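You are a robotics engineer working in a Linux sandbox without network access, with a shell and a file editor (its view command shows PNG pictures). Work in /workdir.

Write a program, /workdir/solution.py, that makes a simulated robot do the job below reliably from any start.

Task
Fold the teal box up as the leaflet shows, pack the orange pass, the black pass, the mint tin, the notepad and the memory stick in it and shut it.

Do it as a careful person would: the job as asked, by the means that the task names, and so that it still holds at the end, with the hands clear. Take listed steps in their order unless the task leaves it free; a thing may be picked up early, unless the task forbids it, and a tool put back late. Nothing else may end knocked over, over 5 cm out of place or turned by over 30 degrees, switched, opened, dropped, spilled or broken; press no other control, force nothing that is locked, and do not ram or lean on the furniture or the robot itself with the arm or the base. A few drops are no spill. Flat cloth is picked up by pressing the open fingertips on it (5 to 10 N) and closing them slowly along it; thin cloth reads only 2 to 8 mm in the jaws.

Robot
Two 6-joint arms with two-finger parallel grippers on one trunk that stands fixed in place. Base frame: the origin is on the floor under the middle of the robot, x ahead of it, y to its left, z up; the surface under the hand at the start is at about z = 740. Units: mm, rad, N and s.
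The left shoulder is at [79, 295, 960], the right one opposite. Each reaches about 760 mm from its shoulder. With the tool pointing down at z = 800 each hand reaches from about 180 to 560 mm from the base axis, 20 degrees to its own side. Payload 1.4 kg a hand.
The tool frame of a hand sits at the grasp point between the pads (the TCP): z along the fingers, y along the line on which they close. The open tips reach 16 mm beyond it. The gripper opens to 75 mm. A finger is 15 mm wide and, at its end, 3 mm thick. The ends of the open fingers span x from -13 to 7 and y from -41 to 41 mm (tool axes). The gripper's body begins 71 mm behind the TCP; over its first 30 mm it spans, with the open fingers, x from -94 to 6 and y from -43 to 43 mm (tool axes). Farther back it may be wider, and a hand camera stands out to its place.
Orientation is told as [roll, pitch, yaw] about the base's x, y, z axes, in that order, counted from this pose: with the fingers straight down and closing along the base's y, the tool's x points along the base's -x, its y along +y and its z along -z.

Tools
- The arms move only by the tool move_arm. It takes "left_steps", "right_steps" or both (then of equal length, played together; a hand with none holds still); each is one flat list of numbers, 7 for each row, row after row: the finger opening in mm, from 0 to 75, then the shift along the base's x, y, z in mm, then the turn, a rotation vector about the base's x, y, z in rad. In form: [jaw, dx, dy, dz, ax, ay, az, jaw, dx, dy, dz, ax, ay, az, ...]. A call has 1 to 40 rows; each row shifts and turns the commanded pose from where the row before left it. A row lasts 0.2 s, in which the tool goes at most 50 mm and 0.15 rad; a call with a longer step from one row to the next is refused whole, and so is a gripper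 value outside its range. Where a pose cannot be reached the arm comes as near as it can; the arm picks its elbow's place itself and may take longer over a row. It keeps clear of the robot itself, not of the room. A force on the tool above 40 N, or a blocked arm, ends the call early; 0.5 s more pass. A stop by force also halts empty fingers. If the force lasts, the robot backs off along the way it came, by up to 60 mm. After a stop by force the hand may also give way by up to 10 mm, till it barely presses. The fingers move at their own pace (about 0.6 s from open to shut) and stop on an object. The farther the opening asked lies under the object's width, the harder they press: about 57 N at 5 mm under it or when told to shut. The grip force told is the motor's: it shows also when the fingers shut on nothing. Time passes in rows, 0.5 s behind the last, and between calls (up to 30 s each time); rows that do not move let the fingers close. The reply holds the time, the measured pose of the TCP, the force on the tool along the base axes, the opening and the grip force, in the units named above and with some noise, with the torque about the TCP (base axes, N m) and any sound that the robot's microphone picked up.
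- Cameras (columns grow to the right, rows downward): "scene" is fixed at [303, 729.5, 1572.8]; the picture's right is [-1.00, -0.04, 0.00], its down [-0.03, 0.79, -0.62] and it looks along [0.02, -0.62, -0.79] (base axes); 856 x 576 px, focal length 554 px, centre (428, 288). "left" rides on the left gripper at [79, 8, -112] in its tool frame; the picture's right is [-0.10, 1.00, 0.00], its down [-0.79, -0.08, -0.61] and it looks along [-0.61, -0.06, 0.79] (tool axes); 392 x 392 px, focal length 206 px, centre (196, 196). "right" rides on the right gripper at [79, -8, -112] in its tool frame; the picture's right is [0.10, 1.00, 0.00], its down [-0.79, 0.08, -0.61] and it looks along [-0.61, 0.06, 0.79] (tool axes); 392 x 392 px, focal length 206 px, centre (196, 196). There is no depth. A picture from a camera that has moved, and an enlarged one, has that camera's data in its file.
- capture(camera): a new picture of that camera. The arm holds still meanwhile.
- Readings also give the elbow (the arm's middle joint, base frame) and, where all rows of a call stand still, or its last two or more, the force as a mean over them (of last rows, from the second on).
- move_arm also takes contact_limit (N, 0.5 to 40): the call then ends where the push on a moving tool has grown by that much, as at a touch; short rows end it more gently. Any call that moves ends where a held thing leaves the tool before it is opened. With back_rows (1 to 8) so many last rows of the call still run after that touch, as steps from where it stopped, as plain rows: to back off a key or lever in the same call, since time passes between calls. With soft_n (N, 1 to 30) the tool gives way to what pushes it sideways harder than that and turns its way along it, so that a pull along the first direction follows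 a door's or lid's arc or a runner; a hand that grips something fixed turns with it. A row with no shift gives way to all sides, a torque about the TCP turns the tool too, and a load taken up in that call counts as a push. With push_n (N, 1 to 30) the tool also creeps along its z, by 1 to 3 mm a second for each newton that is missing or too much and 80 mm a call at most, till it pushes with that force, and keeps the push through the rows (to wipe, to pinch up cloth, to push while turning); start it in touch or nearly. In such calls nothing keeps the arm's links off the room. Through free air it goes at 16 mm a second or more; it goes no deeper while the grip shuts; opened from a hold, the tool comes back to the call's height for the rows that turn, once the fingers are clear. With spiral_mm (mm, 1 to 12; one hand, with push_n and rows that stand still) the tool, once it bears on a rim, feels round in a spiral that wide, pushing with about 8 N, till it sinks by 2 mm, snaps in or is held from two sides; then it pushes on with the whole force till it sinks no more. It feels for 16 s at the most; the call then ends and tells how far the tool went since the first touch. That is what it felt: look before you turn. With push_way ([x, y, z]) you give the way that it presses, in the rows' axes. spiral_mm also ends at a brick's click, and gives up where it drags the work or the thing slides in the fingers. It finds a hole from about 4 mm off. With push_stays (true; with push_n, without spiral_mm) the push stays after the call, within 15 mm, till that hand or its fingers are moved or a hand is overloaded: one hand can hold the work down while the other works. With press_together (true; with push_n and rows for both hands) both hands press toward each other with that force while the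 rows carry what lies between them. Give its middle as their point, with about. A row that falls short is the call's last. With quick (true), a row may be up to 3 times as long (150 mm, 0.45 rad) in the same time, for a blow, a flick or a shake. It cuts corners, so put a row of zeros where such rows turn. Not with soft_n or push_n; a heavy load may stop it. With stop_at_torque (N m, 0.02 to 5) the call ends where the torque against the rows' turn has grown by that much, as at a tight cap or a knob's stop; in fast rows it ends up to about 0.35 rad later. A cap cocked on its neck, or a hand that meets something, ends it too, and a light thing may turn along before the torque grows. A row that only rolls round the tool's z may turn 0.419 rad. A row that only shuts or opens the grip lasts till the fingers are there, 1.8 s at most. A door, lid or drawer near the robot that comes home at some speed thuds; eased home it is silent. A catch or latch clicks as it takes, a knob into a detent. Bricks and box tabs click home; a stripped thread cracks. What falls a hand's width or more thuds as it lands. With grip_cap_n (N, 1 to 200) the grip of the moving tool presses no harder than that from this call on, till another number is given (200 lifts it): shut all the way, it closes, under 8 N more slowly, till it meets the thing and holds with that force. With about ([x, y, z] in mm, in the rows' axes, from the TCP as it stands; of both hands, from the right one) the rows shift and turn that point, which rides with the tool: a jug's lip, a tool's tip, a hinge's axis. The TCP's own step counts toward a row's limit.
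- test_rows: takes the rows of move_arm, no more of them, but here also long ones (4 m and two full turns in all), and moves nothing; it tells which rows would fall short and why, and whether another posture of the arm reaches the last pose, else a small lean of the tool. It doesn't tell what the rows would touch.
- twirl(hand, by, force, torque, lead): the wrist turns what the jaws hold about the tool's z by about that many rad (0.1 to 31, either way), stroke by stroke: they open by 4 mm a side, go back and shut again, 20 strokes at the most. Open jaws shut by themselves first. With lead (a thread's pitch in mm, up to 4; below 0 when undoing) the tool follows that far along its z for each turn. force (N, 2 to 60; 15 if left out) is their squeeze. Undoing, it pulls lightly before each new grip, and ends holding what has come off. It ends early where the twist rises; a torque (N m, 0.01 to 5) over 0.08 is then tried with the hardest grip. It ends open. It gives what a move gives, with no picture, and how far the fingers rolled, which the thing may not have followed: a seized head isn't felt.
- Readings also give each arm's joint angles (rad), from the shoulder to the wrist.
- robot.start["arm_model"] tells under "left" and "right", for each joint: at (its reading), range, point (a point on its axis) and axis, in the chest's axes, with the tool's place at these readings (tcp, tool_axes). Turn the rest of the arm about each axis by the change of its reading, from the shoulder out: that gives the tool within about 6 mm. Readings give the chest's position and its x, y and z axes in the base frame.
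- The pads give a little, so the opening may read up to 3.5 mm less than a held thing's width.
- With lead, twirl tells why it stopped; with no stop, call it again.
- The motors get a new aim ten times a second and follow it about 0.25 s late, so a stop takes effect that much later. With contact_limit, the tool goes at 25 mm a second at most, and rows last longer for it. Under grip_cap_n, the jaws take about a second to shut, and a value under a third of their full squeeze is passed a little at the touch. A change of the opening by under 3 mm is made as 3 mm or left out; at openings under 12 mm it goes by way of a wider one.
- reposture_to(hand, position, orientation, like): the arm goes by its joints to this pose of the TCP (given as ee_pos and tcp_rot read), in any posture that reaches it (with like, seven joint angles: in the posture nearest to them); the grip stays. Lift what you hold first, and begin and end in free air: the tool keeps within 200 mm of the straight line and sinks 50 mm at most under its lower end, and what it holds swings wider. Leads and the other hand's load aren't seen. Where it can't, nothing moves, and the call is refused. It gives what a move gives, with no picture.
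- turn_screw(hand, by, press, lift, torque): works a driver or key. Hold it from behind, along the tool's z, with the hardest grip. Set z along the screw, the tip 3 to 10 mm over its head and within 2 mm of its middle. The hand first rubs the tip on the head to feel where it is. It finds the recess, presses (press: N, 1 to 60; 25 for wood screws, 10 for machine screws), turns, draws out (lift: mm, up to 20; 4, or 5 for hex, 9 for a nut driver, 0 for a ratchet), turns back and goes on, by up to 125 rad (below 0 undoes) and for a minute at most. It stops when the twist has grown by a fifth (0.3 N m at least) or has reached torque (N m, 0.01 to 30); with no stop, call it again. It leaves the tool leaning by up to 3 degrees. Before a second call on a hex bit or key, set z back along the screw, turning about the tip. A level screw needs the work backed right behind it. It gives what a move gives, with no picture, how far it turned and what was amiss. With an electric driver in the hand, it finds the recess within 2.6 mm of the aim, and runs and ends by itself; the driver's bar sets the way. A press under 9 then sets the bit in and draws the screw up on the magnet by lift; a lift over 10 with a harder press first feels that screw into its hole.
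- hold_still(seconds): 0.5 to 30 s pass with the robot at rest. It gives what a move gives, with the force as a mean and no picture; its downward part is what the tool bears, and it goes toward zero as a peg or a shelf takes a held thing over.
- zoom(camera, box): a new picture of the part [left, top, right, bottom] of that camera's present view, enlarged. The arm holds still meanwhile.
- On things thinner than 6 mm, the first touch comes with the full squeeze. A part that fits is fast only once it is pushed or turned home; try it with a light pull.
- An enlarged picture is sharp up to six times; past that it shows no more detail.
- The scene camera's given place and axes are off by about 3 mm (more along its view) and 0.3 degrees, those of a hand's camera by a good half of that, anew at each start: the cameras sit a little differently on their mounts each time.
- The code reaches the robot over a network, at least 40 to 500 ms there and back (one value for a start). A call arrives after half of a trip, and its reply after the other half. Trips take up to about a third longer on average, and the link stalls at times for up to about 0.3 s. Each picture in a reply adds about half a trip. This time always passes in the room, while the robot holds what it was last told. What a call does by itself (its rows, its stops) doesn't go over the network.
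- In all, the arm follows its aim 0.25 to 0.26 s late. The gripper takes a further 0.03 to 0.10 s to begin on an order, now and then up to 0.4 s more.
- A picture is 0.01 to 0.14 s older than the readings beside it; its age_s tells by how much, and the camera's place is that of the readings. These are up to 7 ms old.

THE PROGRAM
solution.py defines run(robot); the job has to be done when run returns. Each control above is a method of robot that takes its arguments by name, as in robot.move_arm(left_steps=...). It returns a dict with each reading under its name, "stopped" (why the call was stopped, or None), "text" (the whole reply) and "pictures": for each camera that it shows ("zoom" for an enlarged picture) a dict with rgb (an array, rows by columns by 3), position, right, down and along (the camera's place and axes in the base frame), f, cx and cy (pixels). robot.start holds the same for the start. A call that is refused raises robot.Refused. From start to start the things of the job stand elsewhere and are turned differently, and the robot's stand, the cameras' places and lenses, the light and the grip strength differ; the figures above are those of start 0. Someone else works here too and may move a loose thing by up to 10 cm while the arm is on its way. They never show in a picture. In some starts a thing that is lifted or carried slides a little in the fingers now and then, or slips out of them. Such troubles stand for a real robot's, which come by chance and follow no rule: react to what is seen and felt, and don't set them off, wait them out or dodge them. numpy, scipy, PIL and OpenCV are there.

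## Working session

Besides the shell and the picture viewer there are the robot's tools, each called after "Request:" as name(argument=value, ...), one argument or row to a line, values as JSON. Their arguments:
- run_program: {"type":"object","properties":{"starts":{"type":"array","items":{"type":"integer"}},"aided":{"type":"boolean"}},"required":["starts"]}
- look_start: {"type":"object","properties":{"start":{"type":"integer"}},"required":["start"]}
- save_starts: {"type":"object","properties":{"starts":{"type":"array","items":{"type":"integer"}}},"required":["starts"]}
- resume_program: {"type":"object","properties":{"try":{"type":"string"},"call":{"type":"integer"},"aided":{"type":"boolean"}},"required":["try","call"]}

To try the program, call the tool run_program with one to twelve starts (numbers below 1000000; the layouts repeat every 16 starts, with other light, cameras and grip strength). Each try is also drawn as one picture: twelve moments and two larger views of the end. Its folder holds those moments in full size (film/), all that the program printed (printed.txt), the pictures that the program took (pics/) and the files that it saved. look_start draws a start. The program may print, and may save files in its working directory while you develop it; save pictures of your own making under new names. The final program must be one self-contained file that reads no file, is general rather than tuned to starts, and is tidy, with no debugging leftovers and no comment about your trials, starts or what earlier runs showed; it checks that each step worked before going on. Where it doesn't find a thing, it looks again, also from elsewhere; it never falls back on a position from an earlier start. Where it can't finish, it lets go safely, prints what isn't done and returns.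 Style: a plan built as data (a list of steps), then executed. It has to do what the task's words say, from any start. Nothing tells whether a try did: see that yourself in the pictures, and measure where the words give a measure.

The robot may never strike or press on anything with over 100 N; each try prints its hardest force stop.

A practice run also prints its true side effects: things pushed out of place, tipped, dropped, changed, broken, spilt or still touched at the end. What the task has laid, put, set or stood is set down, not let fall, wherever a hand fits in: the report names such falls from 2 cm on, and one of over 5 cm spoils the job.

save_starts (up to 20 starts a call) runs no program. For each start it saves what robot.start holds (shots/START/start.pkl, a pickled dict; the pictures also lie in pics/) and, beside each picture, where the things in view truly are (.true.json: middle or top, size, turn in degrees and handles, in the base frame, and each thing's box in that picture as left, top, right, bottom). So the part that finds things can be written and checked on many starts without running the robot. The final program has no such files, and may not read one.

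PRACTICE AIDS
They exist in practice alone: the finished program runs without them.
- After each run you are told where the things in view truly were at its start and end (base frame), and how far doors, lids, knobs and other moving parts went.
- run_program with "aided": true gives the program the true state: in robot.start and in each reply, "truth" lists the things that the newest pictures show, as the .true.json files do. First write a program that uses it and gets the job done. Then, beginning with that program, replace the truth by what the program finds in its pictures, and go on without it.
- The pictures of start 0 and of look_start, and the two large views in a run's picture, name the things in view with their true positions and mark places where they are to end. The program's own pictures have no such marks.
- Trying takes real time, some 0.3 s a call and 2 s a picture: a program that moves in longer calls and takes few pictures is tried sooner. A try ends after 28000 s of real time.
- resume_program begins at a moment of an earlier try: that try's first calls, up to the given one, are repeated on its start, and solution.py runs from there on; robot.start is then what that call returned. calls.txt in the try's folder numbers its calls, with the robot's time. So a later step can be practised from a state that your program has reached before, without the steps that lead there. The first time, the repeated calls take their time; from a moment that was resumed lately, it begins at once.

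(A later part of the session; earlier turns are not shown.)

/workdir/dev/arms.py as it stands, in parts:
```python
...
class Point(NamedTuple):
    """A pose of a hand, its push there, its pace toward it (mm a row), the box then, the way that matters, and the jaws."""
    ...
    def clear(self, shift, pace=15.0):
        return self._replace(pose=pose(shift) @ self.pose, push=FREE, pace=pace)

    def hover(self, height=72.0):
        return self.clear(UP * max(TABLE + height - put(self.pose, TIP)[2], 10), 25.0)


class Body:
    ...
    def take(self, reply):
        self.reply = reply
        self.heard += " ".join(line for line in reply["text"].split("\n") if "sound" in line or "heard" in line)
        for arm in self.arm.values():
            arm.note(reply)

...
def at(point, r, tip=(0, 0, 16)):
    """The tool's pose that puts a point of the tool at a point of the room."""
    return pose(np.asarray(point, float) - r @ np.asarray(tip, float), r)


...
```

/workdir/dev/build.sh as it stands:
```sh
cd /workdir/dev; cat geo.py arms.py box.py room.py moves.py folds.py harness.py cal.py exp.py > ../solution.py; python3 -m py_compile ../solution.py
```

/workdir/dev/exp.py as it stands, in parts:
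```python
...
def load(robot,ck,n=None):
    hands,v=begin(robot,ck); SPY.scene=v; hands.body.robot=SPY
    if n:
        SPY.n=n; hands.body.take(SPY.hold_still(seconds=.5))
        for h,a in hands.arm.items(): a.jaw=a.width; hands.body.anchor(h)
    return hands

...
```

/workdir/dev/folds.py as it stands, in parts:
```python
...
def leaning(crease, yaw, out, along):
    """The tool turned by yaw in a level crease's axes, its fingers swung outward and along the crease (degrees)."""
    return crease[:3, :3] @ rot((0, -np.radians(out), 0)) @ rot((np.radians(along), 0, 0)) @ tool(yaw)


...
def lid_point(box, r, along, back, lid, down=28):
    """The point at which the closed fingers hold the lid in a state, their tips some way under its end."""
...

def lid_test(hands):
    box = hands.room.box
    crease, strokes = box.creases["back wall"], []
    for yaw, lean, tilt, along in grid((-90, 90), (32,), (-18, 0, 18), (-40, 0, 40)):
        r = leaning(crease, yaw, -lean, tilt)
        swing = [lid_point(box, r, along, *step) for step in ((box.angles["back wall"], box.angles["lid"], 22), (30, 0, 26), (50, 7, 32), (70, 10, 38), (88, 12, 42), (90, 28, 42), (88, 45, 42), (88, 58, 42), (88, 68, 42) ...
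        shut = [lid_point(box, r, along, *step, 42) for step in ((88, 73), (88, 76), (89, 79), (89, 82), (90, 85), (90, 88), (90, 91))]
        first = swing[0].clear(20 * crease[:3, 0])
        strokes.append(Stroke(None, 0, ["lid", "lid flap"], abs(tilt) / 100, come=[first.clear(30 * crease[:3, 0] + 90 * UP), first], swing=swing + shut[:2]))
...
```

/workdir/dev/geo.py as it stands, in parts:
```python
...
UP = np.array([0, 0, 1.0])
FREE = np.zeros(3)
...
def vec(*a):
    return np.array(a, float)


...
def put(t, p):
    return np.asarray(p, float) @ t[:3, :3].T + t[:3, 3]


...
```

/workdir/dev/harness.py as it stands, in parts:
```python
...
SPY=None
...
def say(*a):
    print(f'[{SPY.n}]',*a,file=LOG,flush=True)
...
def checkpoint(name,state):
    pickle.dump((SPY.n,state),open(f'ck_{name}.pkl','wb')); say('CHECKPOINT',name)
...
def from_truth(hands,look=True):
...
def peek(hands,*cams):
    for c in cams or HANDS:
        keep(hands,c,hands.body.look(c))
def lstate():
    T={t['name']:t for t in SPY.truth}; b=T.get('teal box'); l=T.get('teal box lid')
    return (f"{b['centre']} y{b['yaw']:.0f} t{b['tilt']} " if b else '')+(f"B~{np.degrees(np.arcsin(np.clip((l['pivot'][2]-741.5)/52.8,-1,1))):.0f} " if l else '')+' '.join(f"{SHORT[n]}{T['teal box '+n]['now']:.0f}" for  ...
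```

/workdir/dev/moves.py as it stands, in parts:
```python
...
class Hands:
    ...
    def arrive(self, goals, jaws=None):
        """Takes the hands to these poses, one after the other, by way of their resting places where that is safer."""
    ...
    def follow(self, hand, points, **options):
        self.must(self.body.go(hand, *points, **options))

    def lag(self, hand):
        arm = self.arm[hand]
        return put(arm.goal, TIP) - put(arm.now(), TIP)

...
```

```bash
cd /workdir/dev; cat cal.py harness.py exp.py plan_test.py lg.sh pics.py
```

```text
PARK = {"left": pose((260, 470, 990), tool(0)), "right": pose((260, -470, 990), tool(0))}

def survey_poses(arm, frame, count=9):
    """Varied poses from which the hand's camera sees much of the blank's outline."""
    marks = put(frame, outline_marks(20)[0])
    mount = vec(79, 8 * arm.side, -112)
    rng = np.random.default_rng(1)
    options = []
    while len(options) < 60:
        r = tool(-arm.side * 45 + rng.uniform(-75, 75), rng.uniform(0, 30), rng.uniform(0, 360))
        target = put(frame, (rng.uniform(-100, 100), rng.uniform(-150, 250), 0))
        eye = target - r @ vec(-0.3, 0, 0.95) * rng.uniform(210, 330)
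        goal = pose(eye - r @ mount, r)
        d = (marks - eye) @ r
        seen = (np.abs(d[:, 1]) < 0.8 * d[:, 2]) & (d[:, 0] < 0.08 * d[:, 2]) & (d[:, 0] > -0.65 * d[:, 2])
        if (goal[2, 3] > 830 and 220 < goal[0, 3] < frame[0, 3] + 50 and arm.side * goal[1, 3] > -170
                and seen.sum() > 22 and arm.reach(goal) > 0.3):
            options.append(goal)
    apart = lambda a, b: np.linalg.norm(gap(a, b) * (1, 1, 1, 250, 250, 250))
    chosen = [max(options, key=lambda p: p[2, 3] + 300 * -p[2, 2])]
    while len(chosen) < count:
        chosen.append(max(options, key=lambda p: min(apart(p, c) for c in chosen)))
    tour = [chosen.pop(0)]
    while chosen:
        tour.append(chosen.pop(int(np.argmin([apart(tour[-1], p) for p in chosen]))))
    return tour

def calibrate(body, frame):
    for hand, arm in body.arm.items():
        shots = []
        for goal in survey_poses(arm, frame):
            body.go(hand, goal)
            view = body.look(hand)
            edges = match_outline(view, frame)
            if edges:
                shots.append((view, edges))
                if len(shots) in (1, 3):
                    fit_arm(arm, shots, frame)
        misfit = fit_arm(arm, shots, frame)
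        while misfit.max() > 0.9 and len(shots) > 4:
            say('drop', misfit)
            shots.pop(misfit.argmax())
            misfit = fit_arm(arm, shots, frame)
        say(hand, misfit, (arm.errors - Arm.USUAL) / Arm.SPREAD)
        body.go(hand, PARK[hand])

def bearing(arm, p):
    return np.degrees(np.arctan2(p[1] - 300 * arm.side, p[0] - 60))

import pickle, os, sys, time, traceback
np.set_printoptions(precision=1, suppress=True, linewidth=220)
SHORT={'left side':'Ls','right side':'Rs','left front ear':'Lf','right front ear':'Rf','left back ear':'Lb','right back ear':'Rb','front wall':'F','wall top':'T','inner wall':'I','back wall':'B','lid':'Lid','left lid wing':'Lw','right lid wing':'Rw','lid flap':'Fl'}
class Spy:
    """dev wrapper: counts calls, logs"""
    def __init__(self, robot, n=0):
        self.r=robot; self.n=n; self.start=robot.start; self.Refused=robot.Refused; self.truth=robot.start.get('truth'); self.log=[]
    def __getattr__(self, name):
        def call(**kw):
            self.n+=1
            r=getattr(self.r,name)(**kw)
            self.truth=r.get('truth',self.truth)
            self.log.append((self.n,name,kw,{k:v for k,v in r.items() if k!='pictures'}))
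            for k,p in r.get('pictures',{}).items():
                cv2.imwrite(f'm_{self.n}_{k}.jpg',np.asarray(p['rgb'])[...,::-1]); self.last=p
            return r
        return call
    def __getstate__(self): return {}
    def __setstate__(self,s): pass
SPY=None
LOG=None
def say(*a):
    print(f'[{SPY.n}]',*a,file=LOG,flush=True)
def tstate():
    if not SPY.truth: return ''
    T={t['name']:t for t in SPY.truth}; b=T.get('teal box')
    return (f"box {b['centre']} y{b['yaw']:.0f} t{b['tilt']} " if b else '')+' '.join(f"{s}{T['teal box '+n]['now']:.0f}" for n,s in SHORT.items() if 'teal box '+n in T)
import types
def _mod():
    m=types.ModuleType('solmod'); sys.modules['solmod']=m
    for n,c in list(globals().items()):
        if isinstance(c,type) and c.__module__ in ('<run_path>','solution','solmod','__main__'): c.__module__='solmod'; setattr(m,n,c)
def checkpoint(name,state):
    pickle.dump((SPY.n,state),open(f'ck_{name}.pkl','wb')); say('CHECKPOINT',name)
def begin(robot,resume=None):
    global SPY,LOG
    LOG=open('log.txt','w'); _mod()
    SPY=Spy(robot)
    if resume:
        SPY.n,state=pickle.load(open('/workdir/runs/'+resume,'rb'))
        return state
def snap(body,centre,size=170):
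    c=SPY.scene; d=np.asarray(centre)-c.pose[:3,3]; x,y=c.project(np.asarray(centre,float)); s=size*c.f/(d@c.pose[:3,2])
    return body.look('scene',[float(v) for v in (max(0,x-1.45*s),max(0,y-s),min(856,x+1.45*s),min(576,y+s))])
def true_flat(truth):
    LOCAL={'teal box':(0,0),'teal box lid flap':(0,317.7),'teal box lid':(0,144.5),'teal box right lid wing':(102,231.2),'teal box left lid wing':(-102,231.2),'teal box left side':(-106.6,0),'teal box right side':(106.6,0),'teal box left back ear':(-133.8,88.3),'teal box right back ear':(133.8,88.3),'teal box left front ear':(-133.8,-88.3),'teal box right front ear':(133.8,-88.3),'teal box back wall':(0,91.7),'teal box front wall':(0,-91.7),'teal box wall top':(0,-145),'teal box inner wall':(0,-151.7)}
    T={t['name']:t for t in truth}
    ok=[n for n in T if n in LOCAL and abs(T[n].get('pivot',T[n].get('centre'))[2]-741.5)<1.6]
    if len(ok)<3: return flat_pose(*T['teal box']['centre'][:2],np.radians(T['teal box']['yaw']))
    A=np.array([LOCAL[n] for n in ok]); B=np.array([T[n].get('pivot',T[n].get('centre'))[:2] for n in ok])
    a,b=A-A.mean(0),B-B.mean(0)
    yaw=np.arctan2((a[:,0]*b[:,1]-a[:,1]*b[:,0]).sum(),(a*b).sum())
    return flat_pose(*(B.mean(0)-rot((0,0,yaw))[:2,:2]@A.mean(0)),yaw)
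def run(robot):
    try:
        main(robot)
    except Exception:
        LOG.write(''.join(traceback.format_exc().splitlines(True)[-6:])); print('EXC')
    finally:
        pickle.dump(SPY.log,open('calls.pkl','wb')); pickle.dump(VIEWS,open('views.pkl','wb')); LOG.close()
def tangle(name):
    T={t['name']:t for t in SPY.truth}
    return T.get('teal box '+name,{}).get('now')
def report(hands,name,hand,*more):
    a=hands.arm[hand]
    say(*[f'{SHORT[n]}={tangle(n)}' for n in CHAINS.get(name,[name])],'tip',put(inv(hands.room.box.frame)@a.now(),TIP).round(),'lag',hands.lag(hand).round(),'trim',np.linalg.norm(a.trim[:3]).round(),'F',a.force.round(),*more)
def from_truth(hands,look=True):
    if look: peek(hands); keep(hands,'scene',snap(hands.body,put(hands.room.box.frame,(0,60,20)),230))
    T={t['name']:t for t in SPY.truth}
    ang={n:T['teal box '+n]['now'] for n in NAMES if 'teal box '+n in T}
    box=hands.room.box.folded(ang); local=Box(np.eye(4),box.angles)
    A=[local.creases[n][:2,3] for n in ang]; B=[T['teal box '+n]['pivot'][:2] for n in ang]
    if 'teal box' in T: A.append((0,0)); B.append(T['teal box']['centre'][:2])
    A,B=np.array(A),np.array(B); frame=box.frame
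    if len(A)>2:
        a,b=A-A.mean(0),B-B.mean(0)
        yaw=np.arctan2((a[:,0]*b[:,1]-a[:,1]*b[:,0]).sum(),(a*b).sum())
        frame=flat_pose(*(B.mean(0)-rot((0,0,yaw))[:2,:2]@A.mean(0)),yaw)
    if 'teal box lid' in T and 'teal box back wall' not in T:
        box=box.folded({'back wall':np.degrees(np.arcsin(np.clip((T['teal box lid']['pivot'][2]-741.5)/52.8,-1,1)))})
    hands.room.box=Box(frame,box.angles); say('TRUTH',tstate()) if look else None

VIEWS=[]
def keep(hands,camera,view):
    VIEWS.append(dict(n=SPY.n,camera=camera,picture=SPY.last,pose=view.pose,truth=SPY.truth,frame=hands.room.box.frame,angles=hands.room.box.angles,
                      arms={h:(a.now(),a.width) for h,a in hands.arm.items()},errors={h:a.errors for h,a in hands.arm.items()}))
def peek(hands,*cams):
    for c in cams or HANDS:
        keep(hands,c,hands.body.look(c))
def lstate():
    T={t['name']:t for t in SPY.truth}; b=T.get('teal box'); l=T.get('teal box lid')
    return (f"{b['centre']} y{b['yaw']:.0f} t{b['tilt']} " if b else '')+(f"B~{np.degrees(np.arcsin(np.clip((l['pivot'][2]-741.5)/52.8,-1,1))):.0f} " if l else '')+' '.join(f"{SHORT[n]}{T['teal box '+n]['now']:.0f}" for n in ('back wall','lid','left lid wing','right lid wing','lid flap','wall top') if 'teal box '+n in T)

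def attempt(hands,f,*a):
    for k in range(2):
        try:
            f(hands,*a); break
        except Trouble as e:
            say('TROUBLE',e)
            hands.retreat()
            from_truth(hands)
    else: raise Trouble('gave up')
    from_truth(hands); checkpoint(f'{SPY.n}',(hands,SPY.scene))

def load(robot,ck,n=None):
    hands,v=begin(robot,ck); SPY.scene=v; hands.body.robot=SPY
    if n:
        SPY.n=n; hands.body.take(SPY.hold_still(seconds=.5))
        for h,a in hands.arm.items(): a.jaw=a.width; hands.body.anchor(h)
    return hands

def main(robot):
    hands=load(robot,'067_start0/ck_446.pkl')
    box=hands.room.box; crease=box.creases['back wall']; front=box.creases['front wall']
    r=leaning(crease,-90,-32,0); rr=leaning(front,90,-45,0)
    def rep(*a):
        peek(hands,'right'); say(lstate(), 'lag', hands.lag('left').round(), hands.lag('right').round(), 'F', hands.arm['left'].force.round(), hands.body.heard,*a)
    L=lambda lid,s,f=None: (lambda p:p._replace(push=p.push*(f or 200/s)))(lid_point(box,r,0,89,lid,173-s))
    R=lambda v,z,f=0: Point(at(put(box.frame,(0,v,z)),rr),f*box.frame[:3,1],4)
    hands.follow('left',[L(60,131),L(60,75)]); rep()
    hands.follow('right',[R(-90,62),R(-104,88)]); rep()
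    hands.follow('left',[L(69,75)]); rep()
    hands.follow('right',[R(-74,84,3)]); rep()
    hands.must(hands.body.move({'left':[L(79,75)._replace(pace=3)],'right':[R(-76,68,3)]})); rep()
    hands.must(hands.body.move({'left':[L(82,75)._replace(pace=3)],'right':[R(-78,63,3)]})); rep()
    hands.follow('right',[R(-100,66),R(-150,100)._replace(pace=15)]); rep()
    checkpoint(f'{SPY.n}', (hands, SPY.scene))
    for f in (3,8,14):
        hands.follow('left',[L(91,110,f)]); rep(f)
    for lid in (91,86,78,60):
        hands.follow('left',[L(lid,110,0.01)]); rep(lid)
    hands.body.take(hands.body.robot.hold_still(seconds=10)); rep(); from_truth(hands)
from load import *
class Done(Exception): pass
def stop(*a): raise Done
m.take_hold=stop; m.Hands.alone=stop
def T(f,*a):
    t=time.time()
    try: f(h,*a)
    except Trouble: print('none',f.__name__)
    except Done: pass
    print('   %.1fs'%(time.time()-t))
n,(h,v)=pickle.load(open('/workdir/runs/'+sys.argv[1],'rb'))
def S(**k): h.room.box=h.room.box.folded({n:k[s] for n,s in SHORT.items() if s in k})
def why(n=3,which=0):
    def ch(self,works,holds=None,together=False):
        L=[works,holds][which]
        for s in L: s.score=-9; self.rate([s])
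        for s in sorted(L,key=lambda s:-s.score)[:n]:
            print(s.hand,getattr(s,'tag',''),round(s.score,2))
            for k,p in enumerate(s.points):
                c,i=balls(self.arm[s.hand],p.pose,p.jaw or s.jaw); self.room.score(c,i,p.box,s.touched,True)
                if min(self.room.terms)<0.3:
                    g=(p.box or self.room.box).distances(c)-RADII[:,None]
                    for nm in s.touched:
                        if nm in NAMES: g[:FINGERS,NAMES.index(nm)]=99
                    a,b=np.unravel_index(g.argmin(),g.shape)
                    print('   ',k,np.round(self.room.terms,2).tolist(), p.pose[:3,3].round(),'ball',a-FINGERS,NAMES[b])
        raise Done
    m.Hands.choose=ch
exec(sys.stdin.read())
d=$(ls -d /workdir/runs/* | tail -1); echo $d; cut -c1-${1:-230} $d/log.txt
import sys,glob,os
from tools import *
d=glob.glob(f'/workdir/runs/{sys.argv[1]}*')[0]
a=int(sys.argv[2]); b=int(sys.argv[3]) if len(sys.argv)>3 else 9999
cols=int(sys.argv[4]) if len(sys.argv)>4 else 3
kinds=sys.argv[5].split(',') if len(sys.argv)>5 else ['zoom','scene','left','right']
ims=[]
for f in sorted(glob.glob(d+'/m_*.jpg'),key=lambda f:int(os.path.basename(f).split('_')[1])):
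    _,n,k=os.path.basename(f)[:-4].split('_')
    if a<=int(n)<=b and k in kinds:
        im=np.array(Image.open(f).convert('RGB')); im=(255*(im/255.)**.7).astype('u1')
        im=cv2.resize(im,(int(im.shape[1]*340/im.shape[0]),340),interpolation=cv2.INTER_AREA); cv2.putText(im,n,(3,18),0,.6,(255,0,0),2); ims.append(im)
sheet(ims[:12],'/tmp/a.png',cols); print(len(ims))
```

View /workdir/start0/pics/000_scene.png

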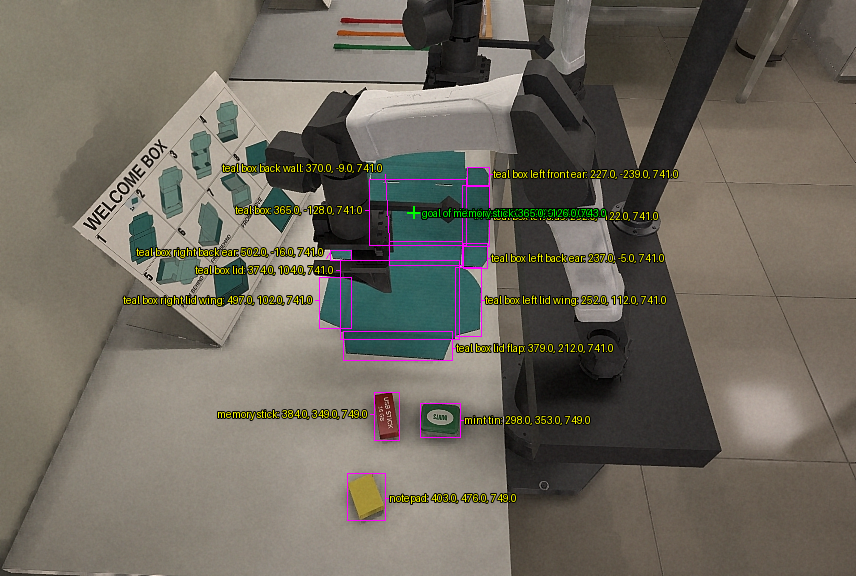

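```bash
cd /workdir; ls runs | head -80 | tr '\n' ' '; echo; cut -c1-170 runs/067_start0/log.txt; ls runs/001*/ runs/001*/pics | head -40; ls /workdir/*.png /workdir/dev/*.png /tmp/*.png 2>/dev/null
```

```text
002_start2 003_start9 004_start12 004_start2 004_start9 005_start2 005_start9 006_start9 007_start0 008_start0 009_start0 010_start0 011_start0 012_start0 013_start0 014_start0 015_start0 016_start0 017_start0 018_start0 019_start0 020_start0 021_start0 022_start0 023_start0 024_start0 025_start0 026_start0 027_start0 028_start0 029_start0 030_start0 031_start0 032_start0 033_start0 034_start0 035_start0 036_start0 037_start0 038_start0 039_start0 040_start0 041_start0 042_start0 043_start0 044_start0 045_start0 046_start0 047_start0 048_start0 049_start0 050_start0 051_start0 052_start0 053_start0 054_start0 055_start0 056_start0 057_start0 058_start0 059_start0 060_start0 061_start0 062_start0 063_start0 064_start0 065_start0 066_start0 067_start0 068_start0 
[424] choose 0.74 left [-90  32   0   0] 1.00 right [90 45  0] 0.89
[433] [383.0, -97.0, 742.0] y2 t0 B~90 Lid26 Lw87 Rw85 Fl86 T80 lag [-0. -3.  3.] F [-3.  4. -0.] 
[435] [383.0, -97.0, 741.0] y2 t0 B~90 Lid42 Lw87 Rw85 Fl86 T80 lag [-1. -1.  2.] F [-5.  4.  0.] 
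[437] [383.0, -97.0, 741.0] y2 t0 B~90 Lid55 Lw87 Rw87 Fl86 T80 lag [-1. -2.  1.] F [-3.  4.  1.] 
[439] [383.0, -97.0, 741.0] y2 t0 B~90 B90 Lid65 Lw87 Rw87 Fl86 T80 lag [-1. -1.  1.] F [-8.  8.  1.] 
[441] [383.0, -97.0, 741.0] y2 t0 B~90 Lid69 Lw87 Rw87 Fl86 T80 lag [-1. -1. -1.] F [2. 0. 1.] 
[443] [383.0, -97.0, 741.0] y2 t0 B~90 Lid70 Lw87 Rw87 Fl86 T80 lag [-1. -3. -6.] F [ 3. -2.  2.] 
[446] TRUTH box [383.0, -97.0, 741.0] y2 t0 Ls89 Rs89 F90 T80 I100 Lid70 Lw87 Rw87 Fl86
[446] CHECKPOINT 446
[448] [384.0, -98.0, 741.0] y2 t0 B~90 Lid70 Lw87 Rw87 Fl85 T80 lag [-1. -2. -6.] F [1. 2. 3.] 
[450] [384.0, -98.0, 741.0] y2 t0 B~90 Lid70 Lw87 Rw87 Fl89 T80 lag [-2. -1. -6.] F [1. 0. 4.] 
[452] [384.0, -98.0, 741.0] y2 t0 B~90 Lid70 Lw87 Rw87 Fl92 T80 lag [-2. -1. -6.] F [0. 0. 4.] 
[454] [385.0, -102.0, 741.0] y2 t0 B~90 Lid70 Lw87 Rw87 Fl95 T80 lag [ -2.  -0. -14.] F [1. 1. 6.] 
[456] [386.0, -106.0, 741.0] y2 t0 B~90 Lid71 Lw87 Rw87 Fl99 T80 lag [ -3.   2. -19.] F [0. 3. 6.] 
[459] [386.0, -110.0, 741.0] y2 t0 B~90 Lid81 Lw88 Rw88 Fl67 T80 lag [-2.  2. -5.] F [-6.  6.  4.] 
[461] [386.0, -110.0, 741.0] y2 t0 B~90 Lid83 Lw88 Rw88 Fl60 T80 lag [-2.  2. -8.] F [-2.  2.  4.] 
[463] [386.0, -110.0, 741.0] y2 t0 B~90 Lid84 Lw88 Rw88 Fl52 T80 lag [ -2.   2. -12.] F [-3.  3.  5.] 
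[465] [386.0, -110.0, 741.0] y2 t0 B~84 Lid86 Lw88 Rw88 Fl40 T80 lag [-2.  3. -9.] F [0. 0. 9.] 
[467] [386.0, -110.0, 741.0] y2 t0 B~84 Lid87 Lw88 Rw88 Fl26 T80 lag [-3.  4. -9.] F [-2.  3. 13.] 
[469] [386.0, -110.0, 741.0] y2 t0 B~90 Lid88 Lw88 Rw88 Fl12 T80 lag [-2.  5. -9.] F [-2.  3. 18.] 
[471] [386.0, -111.0, 741.0] y2 t0 B~90 Lid87 Lw88 Rw88 Fl35 T80 lag [-2.  4. -8.] F [ 4. -3.  0.] 
[473] [386.0, -111.0, 741.0] y2 t0 B~84 Lid85 Lw88 Rw88 Fl42 T80 lag [-1.  3. -5.] F [ 4. -3. -2.] 
[475] [386.0, -111.0, 741.0] y2 t0 B~84 B88 Lid80 Lw88 Rw88 Fl42 T80 lag [ 1.  1. -3.] F [-0.  1. -2.] 
[477] [386.0, -114.0, 742.0] y1 t0 B~84 B85 Lid69 Lw87 Rw87 Fl42 T80 lag [-1. -0. -1.] F [-1.  1.  0.] 
[481] TRUTH box [386.0, -114.0, 742.0] y1 t0 Ls89 F90 T80 I100 B85 Lid69 Lw87 Rw87 Fl42
/tmp/a.png
/tmp/all0.png
/tmp/all1.png
/tmp/all2.png
/tmp/all3.png
/tmp/b.pngls: cannot access 'runs/001*/': No such file or directory
ls: cannot access 'runs/001*/pics': No such file or directory
```

```bash
cd /workdir; python -c "
import json
d=json.load(open('shots/0/pics/000_scene.true.json'))
for t in (d if isinstance(d,list) else d['things']): print({k:v for k,v in t.items() if k!='box'})
" | cut -c1-330; tail -30 runs/067_start0/printed.txt | cut -c1-400
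```

```text
{'name': 'teal box', 'centre': [365.0, -128.0, 741.0], 'size': [213.0, 183.0, 3.0], 'yaw': -2.0, 'tilt': 0, 'foot_top_z': [740.0, 743.0]}
{'name': 'orange pass', 'centre': [271.0, -389.0, 748.0], 'size': [68.0, 94.0, 17.0], 'yaw': -129.0, 'tilt': 0, 'foot_top_z': [740.0, 757.0]}
{'name': 'teal box inside', 'top': [365.0, -126.0, 743.0], 'size': [186.0, 146.0], 'yaw': -2.0}
{'name': 'black pass', 'centre': [449.0, -418.0, 748.0], 'size': [68.0, 94.0, 17.0], 'yaw': 164.0, 'tilt': 0, 'foot_top_z': [740.0, 757.0]}
{'name': 'mint tin', 'centre': [298.0, 353.0, 749.0], 'size': [61.0, 47.0, 19.0], 'yaw': -4.0, 'tilt': 0, 'foot_top_z': [740.0, 759.0]}
{'name': 'notepad', 'centre': [403.0, 476.0, 749.0], 'size': [51.0, 38.0, 18.0], 'yaw': -64.0, 'tilt': 0, 'foot_top_z': [740.0, 758.0]}
{'name': 'memory stick', 'centre': [384.0, 349.0, 749.0], 'size': [70.0, 30.0, 18.0], 'yaw': 103.0, 'tilt': 0, 'foot_top_z': [740.0, 758.0]}
{'name': 'teal box lid flap', 'centre': [379.0, 212.0, 741.0], 'handles': [[380.0, 227.0, 741.0]], 'moves': 'turns', 'axis': [1.0, -0.04, 0.0], 'pivot': [378.0, 190.0, 741.0], 'now': 0.0, 'shut_open': [90.0, 0.0]}
{'name': 'teal box lid', 'centre': [374.0, 104.0, 741.0], 'moves': 'turns', 'axis': [1.0, -0.04, 0.0], 'pivot': [371.0, 17.0, 741.0], 'now': 0.0, 'shut_open': [90.0, 0.0]}
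{'name': 'teal box right lid wing', 'centre': [497.0, 102.0, 741.0], 'handles': [[514.0, 113.0, 741.0]], 'moves': 'turns', 'axis': [-0.04, -1.0, 0.0], 'pivot': [476.0, 99.0, 741.0], 'now': 0.0, 'shut_open': [90.0, 0.0]}
{'name': 'teal box left lid wing', 'centre': [252.0, 112.0, 741.0], 'handles': [[236.0, 125.0, 741.0]], 'moves': 'turns', 'axis': [0.04, 1.0, 0.0], 'pivot': [272.0, 108.0, 741.0], 'now': 0.0, 'shut_open': [90.0, 0.0]}
{'name': 'teal box left side', 'centre': [232.0, -122.0, 741.0], 'moves': 'turns', 'axis': [0.04, 1.0, 0.0], 'pivot': [258.0, -123.0, 741.0], 'now': 0.0, 'shut_open': [90.0, 0.0]}
{'name': 'teal box left back ear', 'centre': [237.0, -5.0, 741.0], 'handles': [[248.0, 18.0, 741.0]], 'moves': 'turns', 'axis': [1.0, -0.04, 0.0], 'pivot': [235.0, -34.0, 741.0], 'now': 0.0, 'shut_open': [90.0, 0.0]}
{'name': 'teal box back wall', 'centre': [370.0, -9.0, 741.0], 'moves': 'turns', 'axis': [1.0, -0.04, 0.0], 'pivot': [368.0, -36.0, 741.0], 'now': -0.0, 'shut_open': [90.0, 0.0]}
{'name': 'teal box left front ear', 'centre': [227.0, -239.0, 741.0], 'handles': [[236.0, -262.0, 741.0]], 'moves': 'turns', 'axis': [-1.0, 0.04, 0.0], 'pivot': [227.0, -210.0, 741.0], 'now': -0.0, 'shut_open': [90.0, 0.0]}
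{'name': 'teal box right back ear', 'centre': [502.0, -16.0, 741.0], 'handles': [[499.0, 7.0, 741.0]], 'moves': 'turns', 'axis': [1.0, -0.04, 0.0], 'pivot': [502.0, -45.0, 741.0], 'now': 0.0, 'shut_open': [90.0, 0.0]}
```

```bash
cd /workdir/dev; python - <<'E'
s=open('folds.py').read()
i=s.index('def lid_test(hands):')
s=s[:i]+'''def shoehorn(box, yaw, lean, along, jaw, press=12):
    """The point at which one fingertip stands on the front wall and the other leads the flap past its inner edge."""
    crease = box.creases["front wall"]
    r = leaning(crease, yaw, -lean, 0)
    heel = vec(0, np.sign(r[:, 1] @ crease[:3, 0]) * (jaw / 2 + 3), 16)
    return Point(at(put(crease, (-3.0, along, 55.5)), r, heel), -press * UP, 8, box, None, jaw)


def lid_test(hands):
    box = hands.room.box
    crease = box.creases["back wall"]
    r = leaning(crease, -90, -32, 0)
    swing = [lid_point(box, r, 0, *step) for step in ((box.angles["back wall"], box.angles["lid"], 22), (30, 0, 26), (50, 7, 32), (70, 10, 38), (88, 12, 42), (90, 28, 42), (88, 45, 42), (88, 58, 42), (88, 64, 46), (89, 69, 50), (89, 73, 52), (89, 76, 52), (89, 79, 52))]
    first = swing[0].clear(20 * crease[:3, 0])
    horn = shoehorn(box, 90, 30, 0, 6)
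    hands.arrive({"left": first.clear(30 * crease[:3, 0] + 90 * UP).pose, "right": horn.hover(100).pose}, {"left": 0, "right": 6})
    hands.follow("right", [horn.clear(9 * UP), horn.clear(FREE, 3), horn])
    hands.follow("left", [first])
    def rep(*a):
        peek(hands, "right"); say(lstate(), 'lag', hands.lag("left").round(), hands.lag("right").round(), 'F', hands.arm["left"].force.round(), hands.body.heard, *a)
    hands.follow("left", swing[:7]); rep()
    checkpoint(f'{SPY.n}', (hands, SPY.scene))
    for point in swing[7:]:
        hands.follow("left", [point._replace(pace=5)]); rep()
    checkpoint(f'{SPY.n}', (hands, SPY.scene))
    out = -crease[:3, 0]
    hands.follow("right", [horn.clear(2 * UP), horn.clear(6 * UP + 12 * out, 5), horn.clear(40 * UP + 60 * out)]); rep()
    shut = [lid_point(box, r, 0, 90, lid, 52)._replace(pace=5) for lid in (84, 88, 91)]
    for point in shut + [shut[-1]._replace(push=-f * UP) for f in (5, 10, 18)]:
        hands.follow("left", [point]); rep()
    checkpoint(f'{SPY.n}', (hands, SPY.scene))
    hands.body.take(hands.body.robot.hold_still(seconds=10))
    for up in (0, 10, 25, 60):
        hands.follow("left", [point.clear(up * UP)]); rep(up)
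    hands.body.take(hands.body.robot.hold_still(seconds=10)); from_truth(hands)
'''
open('folds.py','w').write(s)
E
python setmain.py <<'E'
    hands=load(robot,'066_start0/ck_424.pkl')
    lid_test(hands)
E
cat setmain.py; tail -5 exp.py
```

```text
import sys
s=open('/workdir/dev/exp.py').read()
s=s[:s.index('def main')]+'def main(robot):\n'+''.join('    '+l+'\n' for l in sys.stdin.read().splitlines())
open('/workdir/dev/exp.py','w').write(s)
import os; os.system('cd /workdir/dev && sh build.sh')
    return hands

def main(robot):
        hands=load(robot,'066_start0/ck_424.pkl')
        lid_test(hands)
```

Request:
resume_program(
  try="066_start0",
  call=424,
  aided=true,
)

```text
start 0: the program ran to its end; ended at 1154 s after 46 calls; force stops 0; side effects: welcome lid is still touched; picture: runs/069_start0/film.png
truly, at the start (base frame, mm): teal box middle [365.0, -128.0, 741.0], turned -2.0 degrees; orange pass middle [271.0, -389.0, 748.0], turned -129.0 degrees; teal box inside top [365.0, -126.0, 743.0], turned -2.0 degrees; black pass middle [449.0, -418.0, 748.0], turned 164.0 degrees; mint tin middle [298.0, 353.0, 749.0], turned -4.0 degrees; notepad middle [403.0, 476.0, 749.0], turned -64.0 degrees; memory stick middle [384.0, 349.0, 749.0], turned 103.0 degrees; teal box lid flap middle [379.0, 212.0, 741.0], turned to 0.0 degrees (shut 90.0, open 0.0); teal box lid middle [374.0, 104.0, 741.0], turned to 0.0 degrees (shut 90.0, open 0.0); teal box right lid wing middle [497.0, 102.0, 741.0], turned to 0.0 degrees (shut 90.0, open 0.0); teal box left lid wing middle [252.0, 112.0, 741.0], turned to 0.0 degrees (shut 90.0, open 0.0); teal box left side middle [232.0, -122.0, 741.0], turned to 0.0 degrees (shut 90.0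, open 0.0); teal box left back ear middle [237.0, -5.0, 741.0], turned to 0.0 degrees (shut 90.0, open 0.0); teal box back wall middle [370.0, -9.0, 741.0], turned to -0.0 degrees (shut 90.0, open 0.0); teal box left front ear middle [227.0, -239.0, 741.0], turned to -0.0 degrees (shut 90.0, open 0.0); teal box right back ear middle [502.0, -16.0, 741.0], turned to 0.0 degrees (shut 90.0, open 0.0)
truly, at the end (base frame, mm): teal box middle [385.0, -107.0, 741.0], turned 1.0 degrees; orange pass middle [271.0, -389.0, 748.0], turned -129.0 degrees; teal box inside top [385.0, -105.0, 743.0], turned 1.0 degrees; black pass middle [449.0, -418.0, 748.0], turned 164.0 degrees; mint tin middle [298.0, 353.0, 749.0], turned -4.0 degrees; notepad middle [403.0, 476.0, 749.0], turned -64.0 degrees; memory stick middle [384.0, 349.0, 749.0], turned 103.0 degrees; teal box lid middle [384.0, -87.0, 834.0], turned to 68.2 degrees (shut 90.0, open 0.0); teal box lid flap middle [387.0, -186.0, 870.0], turned to 36.0 degrees (shut 90.0, open 0.0); teal box wall top middle [387.0, -195.0, 795.0], turned to 79.5 degrees (shut 90.0, open 0.0); teal box front wall middle [387.0, -198.0, 768.0], turned to 89.6 degrees (shut 90.0, open 0.0); teal box inner wall middle [387.0, -191.0, 770.0], turned to 99.6 degrees (shut 90.0, open 0.0); teal box left lid wing middle [282.0, -102.0, 817.0], turned to 87.4 degrees (shut 90.0, open 0.0); teal box right lid wing middle [487.0, -97.0, 817.0], turned to 87.4 degrees (shut 90.0, open 0.0); teal box left side middle [278.0, -109.0, 768.0], turned to 89.2 degrees (shut 90.0, open 0.0); teal box back wall middle [382.0, -12.0, 768.0], turned to 84.6 degrees (shut 90.0, open 0.0)
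truly, parts that move: teal box lid flap turns from 90 (shut) to 0 (open) degrees: 0 at the start, 0 to 88 on the way, 36 at the end; teal box lid turns from 90 (shut) to 0 (open) degrees: 0 at the start, -3.2 to 88 on the way, 68.2 at the end; teal box right lid wing turns from 90 (shut) to 0 (open) degrees: 0 at the start, 0 to 87.9 on the way, 87.4 at the end; teal box left lid wing turns from 90 (shut) to 0 (open) degrees: 0 at the start, 0 to 87.9 on the way, 87.4 at the end; teal box left side turns from 90 (shut) to 0 (open) degrees: 0 at the start, 0 to 89.2 on the way, 89.2 at the end; teal box left back ear turns from 90 (shut) to 0 (open) degrees: 0 at the start, 0 to 90.6 on the way, 90.6 at the end; teal box back wall turns from 90 (shut) to 0 (open) degrees: -0 at the start, -0 to 90.5 on the way, 84.6 at the end; teal box left front ear turns from 90 (shut) to 0 (open) degrees: -0 at the start, -0 to -0 on the way, -0 at the end
```

```bash
sh /workdir/dev/lg.sh 170
```

```text
/workdir/runs/069_start0
[431] [383.0, -97.0, 742.0] y2 t0 B~90 Lid42 Lw87 Rw85 Fl86 T80 lag [-0. -1.  2.] [ 3. -2. -1.] F [-6.  7. -1.] 
[431] CHECKPOINT 431
[433] [383.0, -97.0, 741.0] y2 t0 B~90 Lid55 Lw87 Rw87 Fl86 T80 lag [-0. -1.  1.] [ 3. -2. -1.] F [-3.  4.  0.] 
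[435] [383.0, -97.0, 741.0] y2 t0 B~90 B90 Lid60 Lw87 Rw87 Fl86 T80 lag [-1.  1. -2.] [ 3. -3. -2.] F [1. 0. 3.] 
[437] [383.0, -97.0, 741.0] y2 t0 B~90 B90 Lid65 Lw87 Rw87 Fl88 T80 lag [-1.  1. -6.] [ 3. -2. -1.] F [ 1. -0.  4.] 
[439] [383.0, -97.0, 741.0] y2 t0 B~90 B90 Lid65 Lw87 Rw87 Fl88 T80 lag [ -1.   1. -13.] [ 3. -2. -1.] F [2. 2. 7.] 
[441] [383.0, -97.0, 741.0] y2 t0 B~90 B90 Lid65 Lw87 Rw87 Fl88 T80 lag [ -1.  -1. -18.] [ 3. -2. -1.] F [-0.  4.  9.] 
[443] [383.0, -97.0, 741.0] y2 t0 B~84 B90 Lid65 Lw87 Rw87 Fl87 T80 lag [ -1.  -3. -24.] [ 3. -1. -1.] F [-1.  5. 10.] 
[443] CHECKPOINT 443
[445] [385.0, -100.0, 741.0] y2 t0 B~90 B90 Lid72 Lw87 Rw87 Fl69 T80 lag [ -3.   2. -10.] [-0.  2.  0.] F [-2.  3.  3.] 
[447] [385.0, -100.0, 741.0] y2 t0 B~90 B90 Lid81 Lw88 Rw88 Fl67 T80 lag [-0. -1. -3.] [-1.  2.  0.] F [-4.  4.  3.] 
[449] [385.0, -100.0, 741.0] y2 t0 B~84 Lid84 Lw88 Rw88 Fl56 T80 lag [-0. -1. -7.] [-1.  2.  0.] F [-0.  1.  4.] 
[451] [385.0, -102.0, 741.0] y2 t0 B~84 Lid85 Lw88 Rw88 Fl48 T80 lag [ -1.   1. -10.] [-1.  2.  0.] F [1. 2. 5.] 
[453] [385.0, -102.0, 741.0] y2 t0 B~84 Lid86 Lw88 Rw88 Fl36 T80 lag [-1.  2. -9.] [-1.  2.  0.] F [ 4. -1.  8.] 
[455] [385.0, -102.0, 741.0] y2 t0 B~84 Lid87 Lw88 Rw88 Fl24 T80 lag [-2.  3. -8.] [-1.  2.  0.] F [-2.  3. 12.] 
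[457] [385.0, -102.0, 741.0] y2 t0 B~84 Lid88 Lw88 Rw88 Fl11 T80 lag [-1.  4. -9.] [-1.  2.  0.] F [-1.  0. 21.] 
[457] CHECKPOINT 457
[460] [385.0, -104.0, 741.0] y1 t0 B~90 Lid87 Lw88 Rw88 Fl32 T80 lag [-1.  4. -8.] [-1.  2.  0.] F [ 5. -3.  0.]  0
[462] [385.0, -104.0, 741.0] y1 t0 B~84 Lid85 Lw88 Rw88 Fl36 T80 lag [-1.  2. -4.] [-1.  2.  0.] F [ 6. -6. -1.]  10
[464] [385.0, -104.0, 741.0] y1 t0 B~84 B87 Lid81 Lw88 Rw88 Fl36 T80 lag [ 1.  1. -3.] [-1.  2.  0.] F [ 2. -1. -1.]  25
[466] [385.0, -107.0, 742.0] y1 t0 B~84 Lid68 Lw87 Rw87 Fl36 T80 lag [ 2. -1. -0.] [-1.  2.  0.] F [-2.  2. -2.]  60
[470] TRUTH box [385.0, -107.0, 741.0] y1 t0 Ls89 F90 T80 I100 B85 Lid68 Lw87 Rw87 Fl36
```

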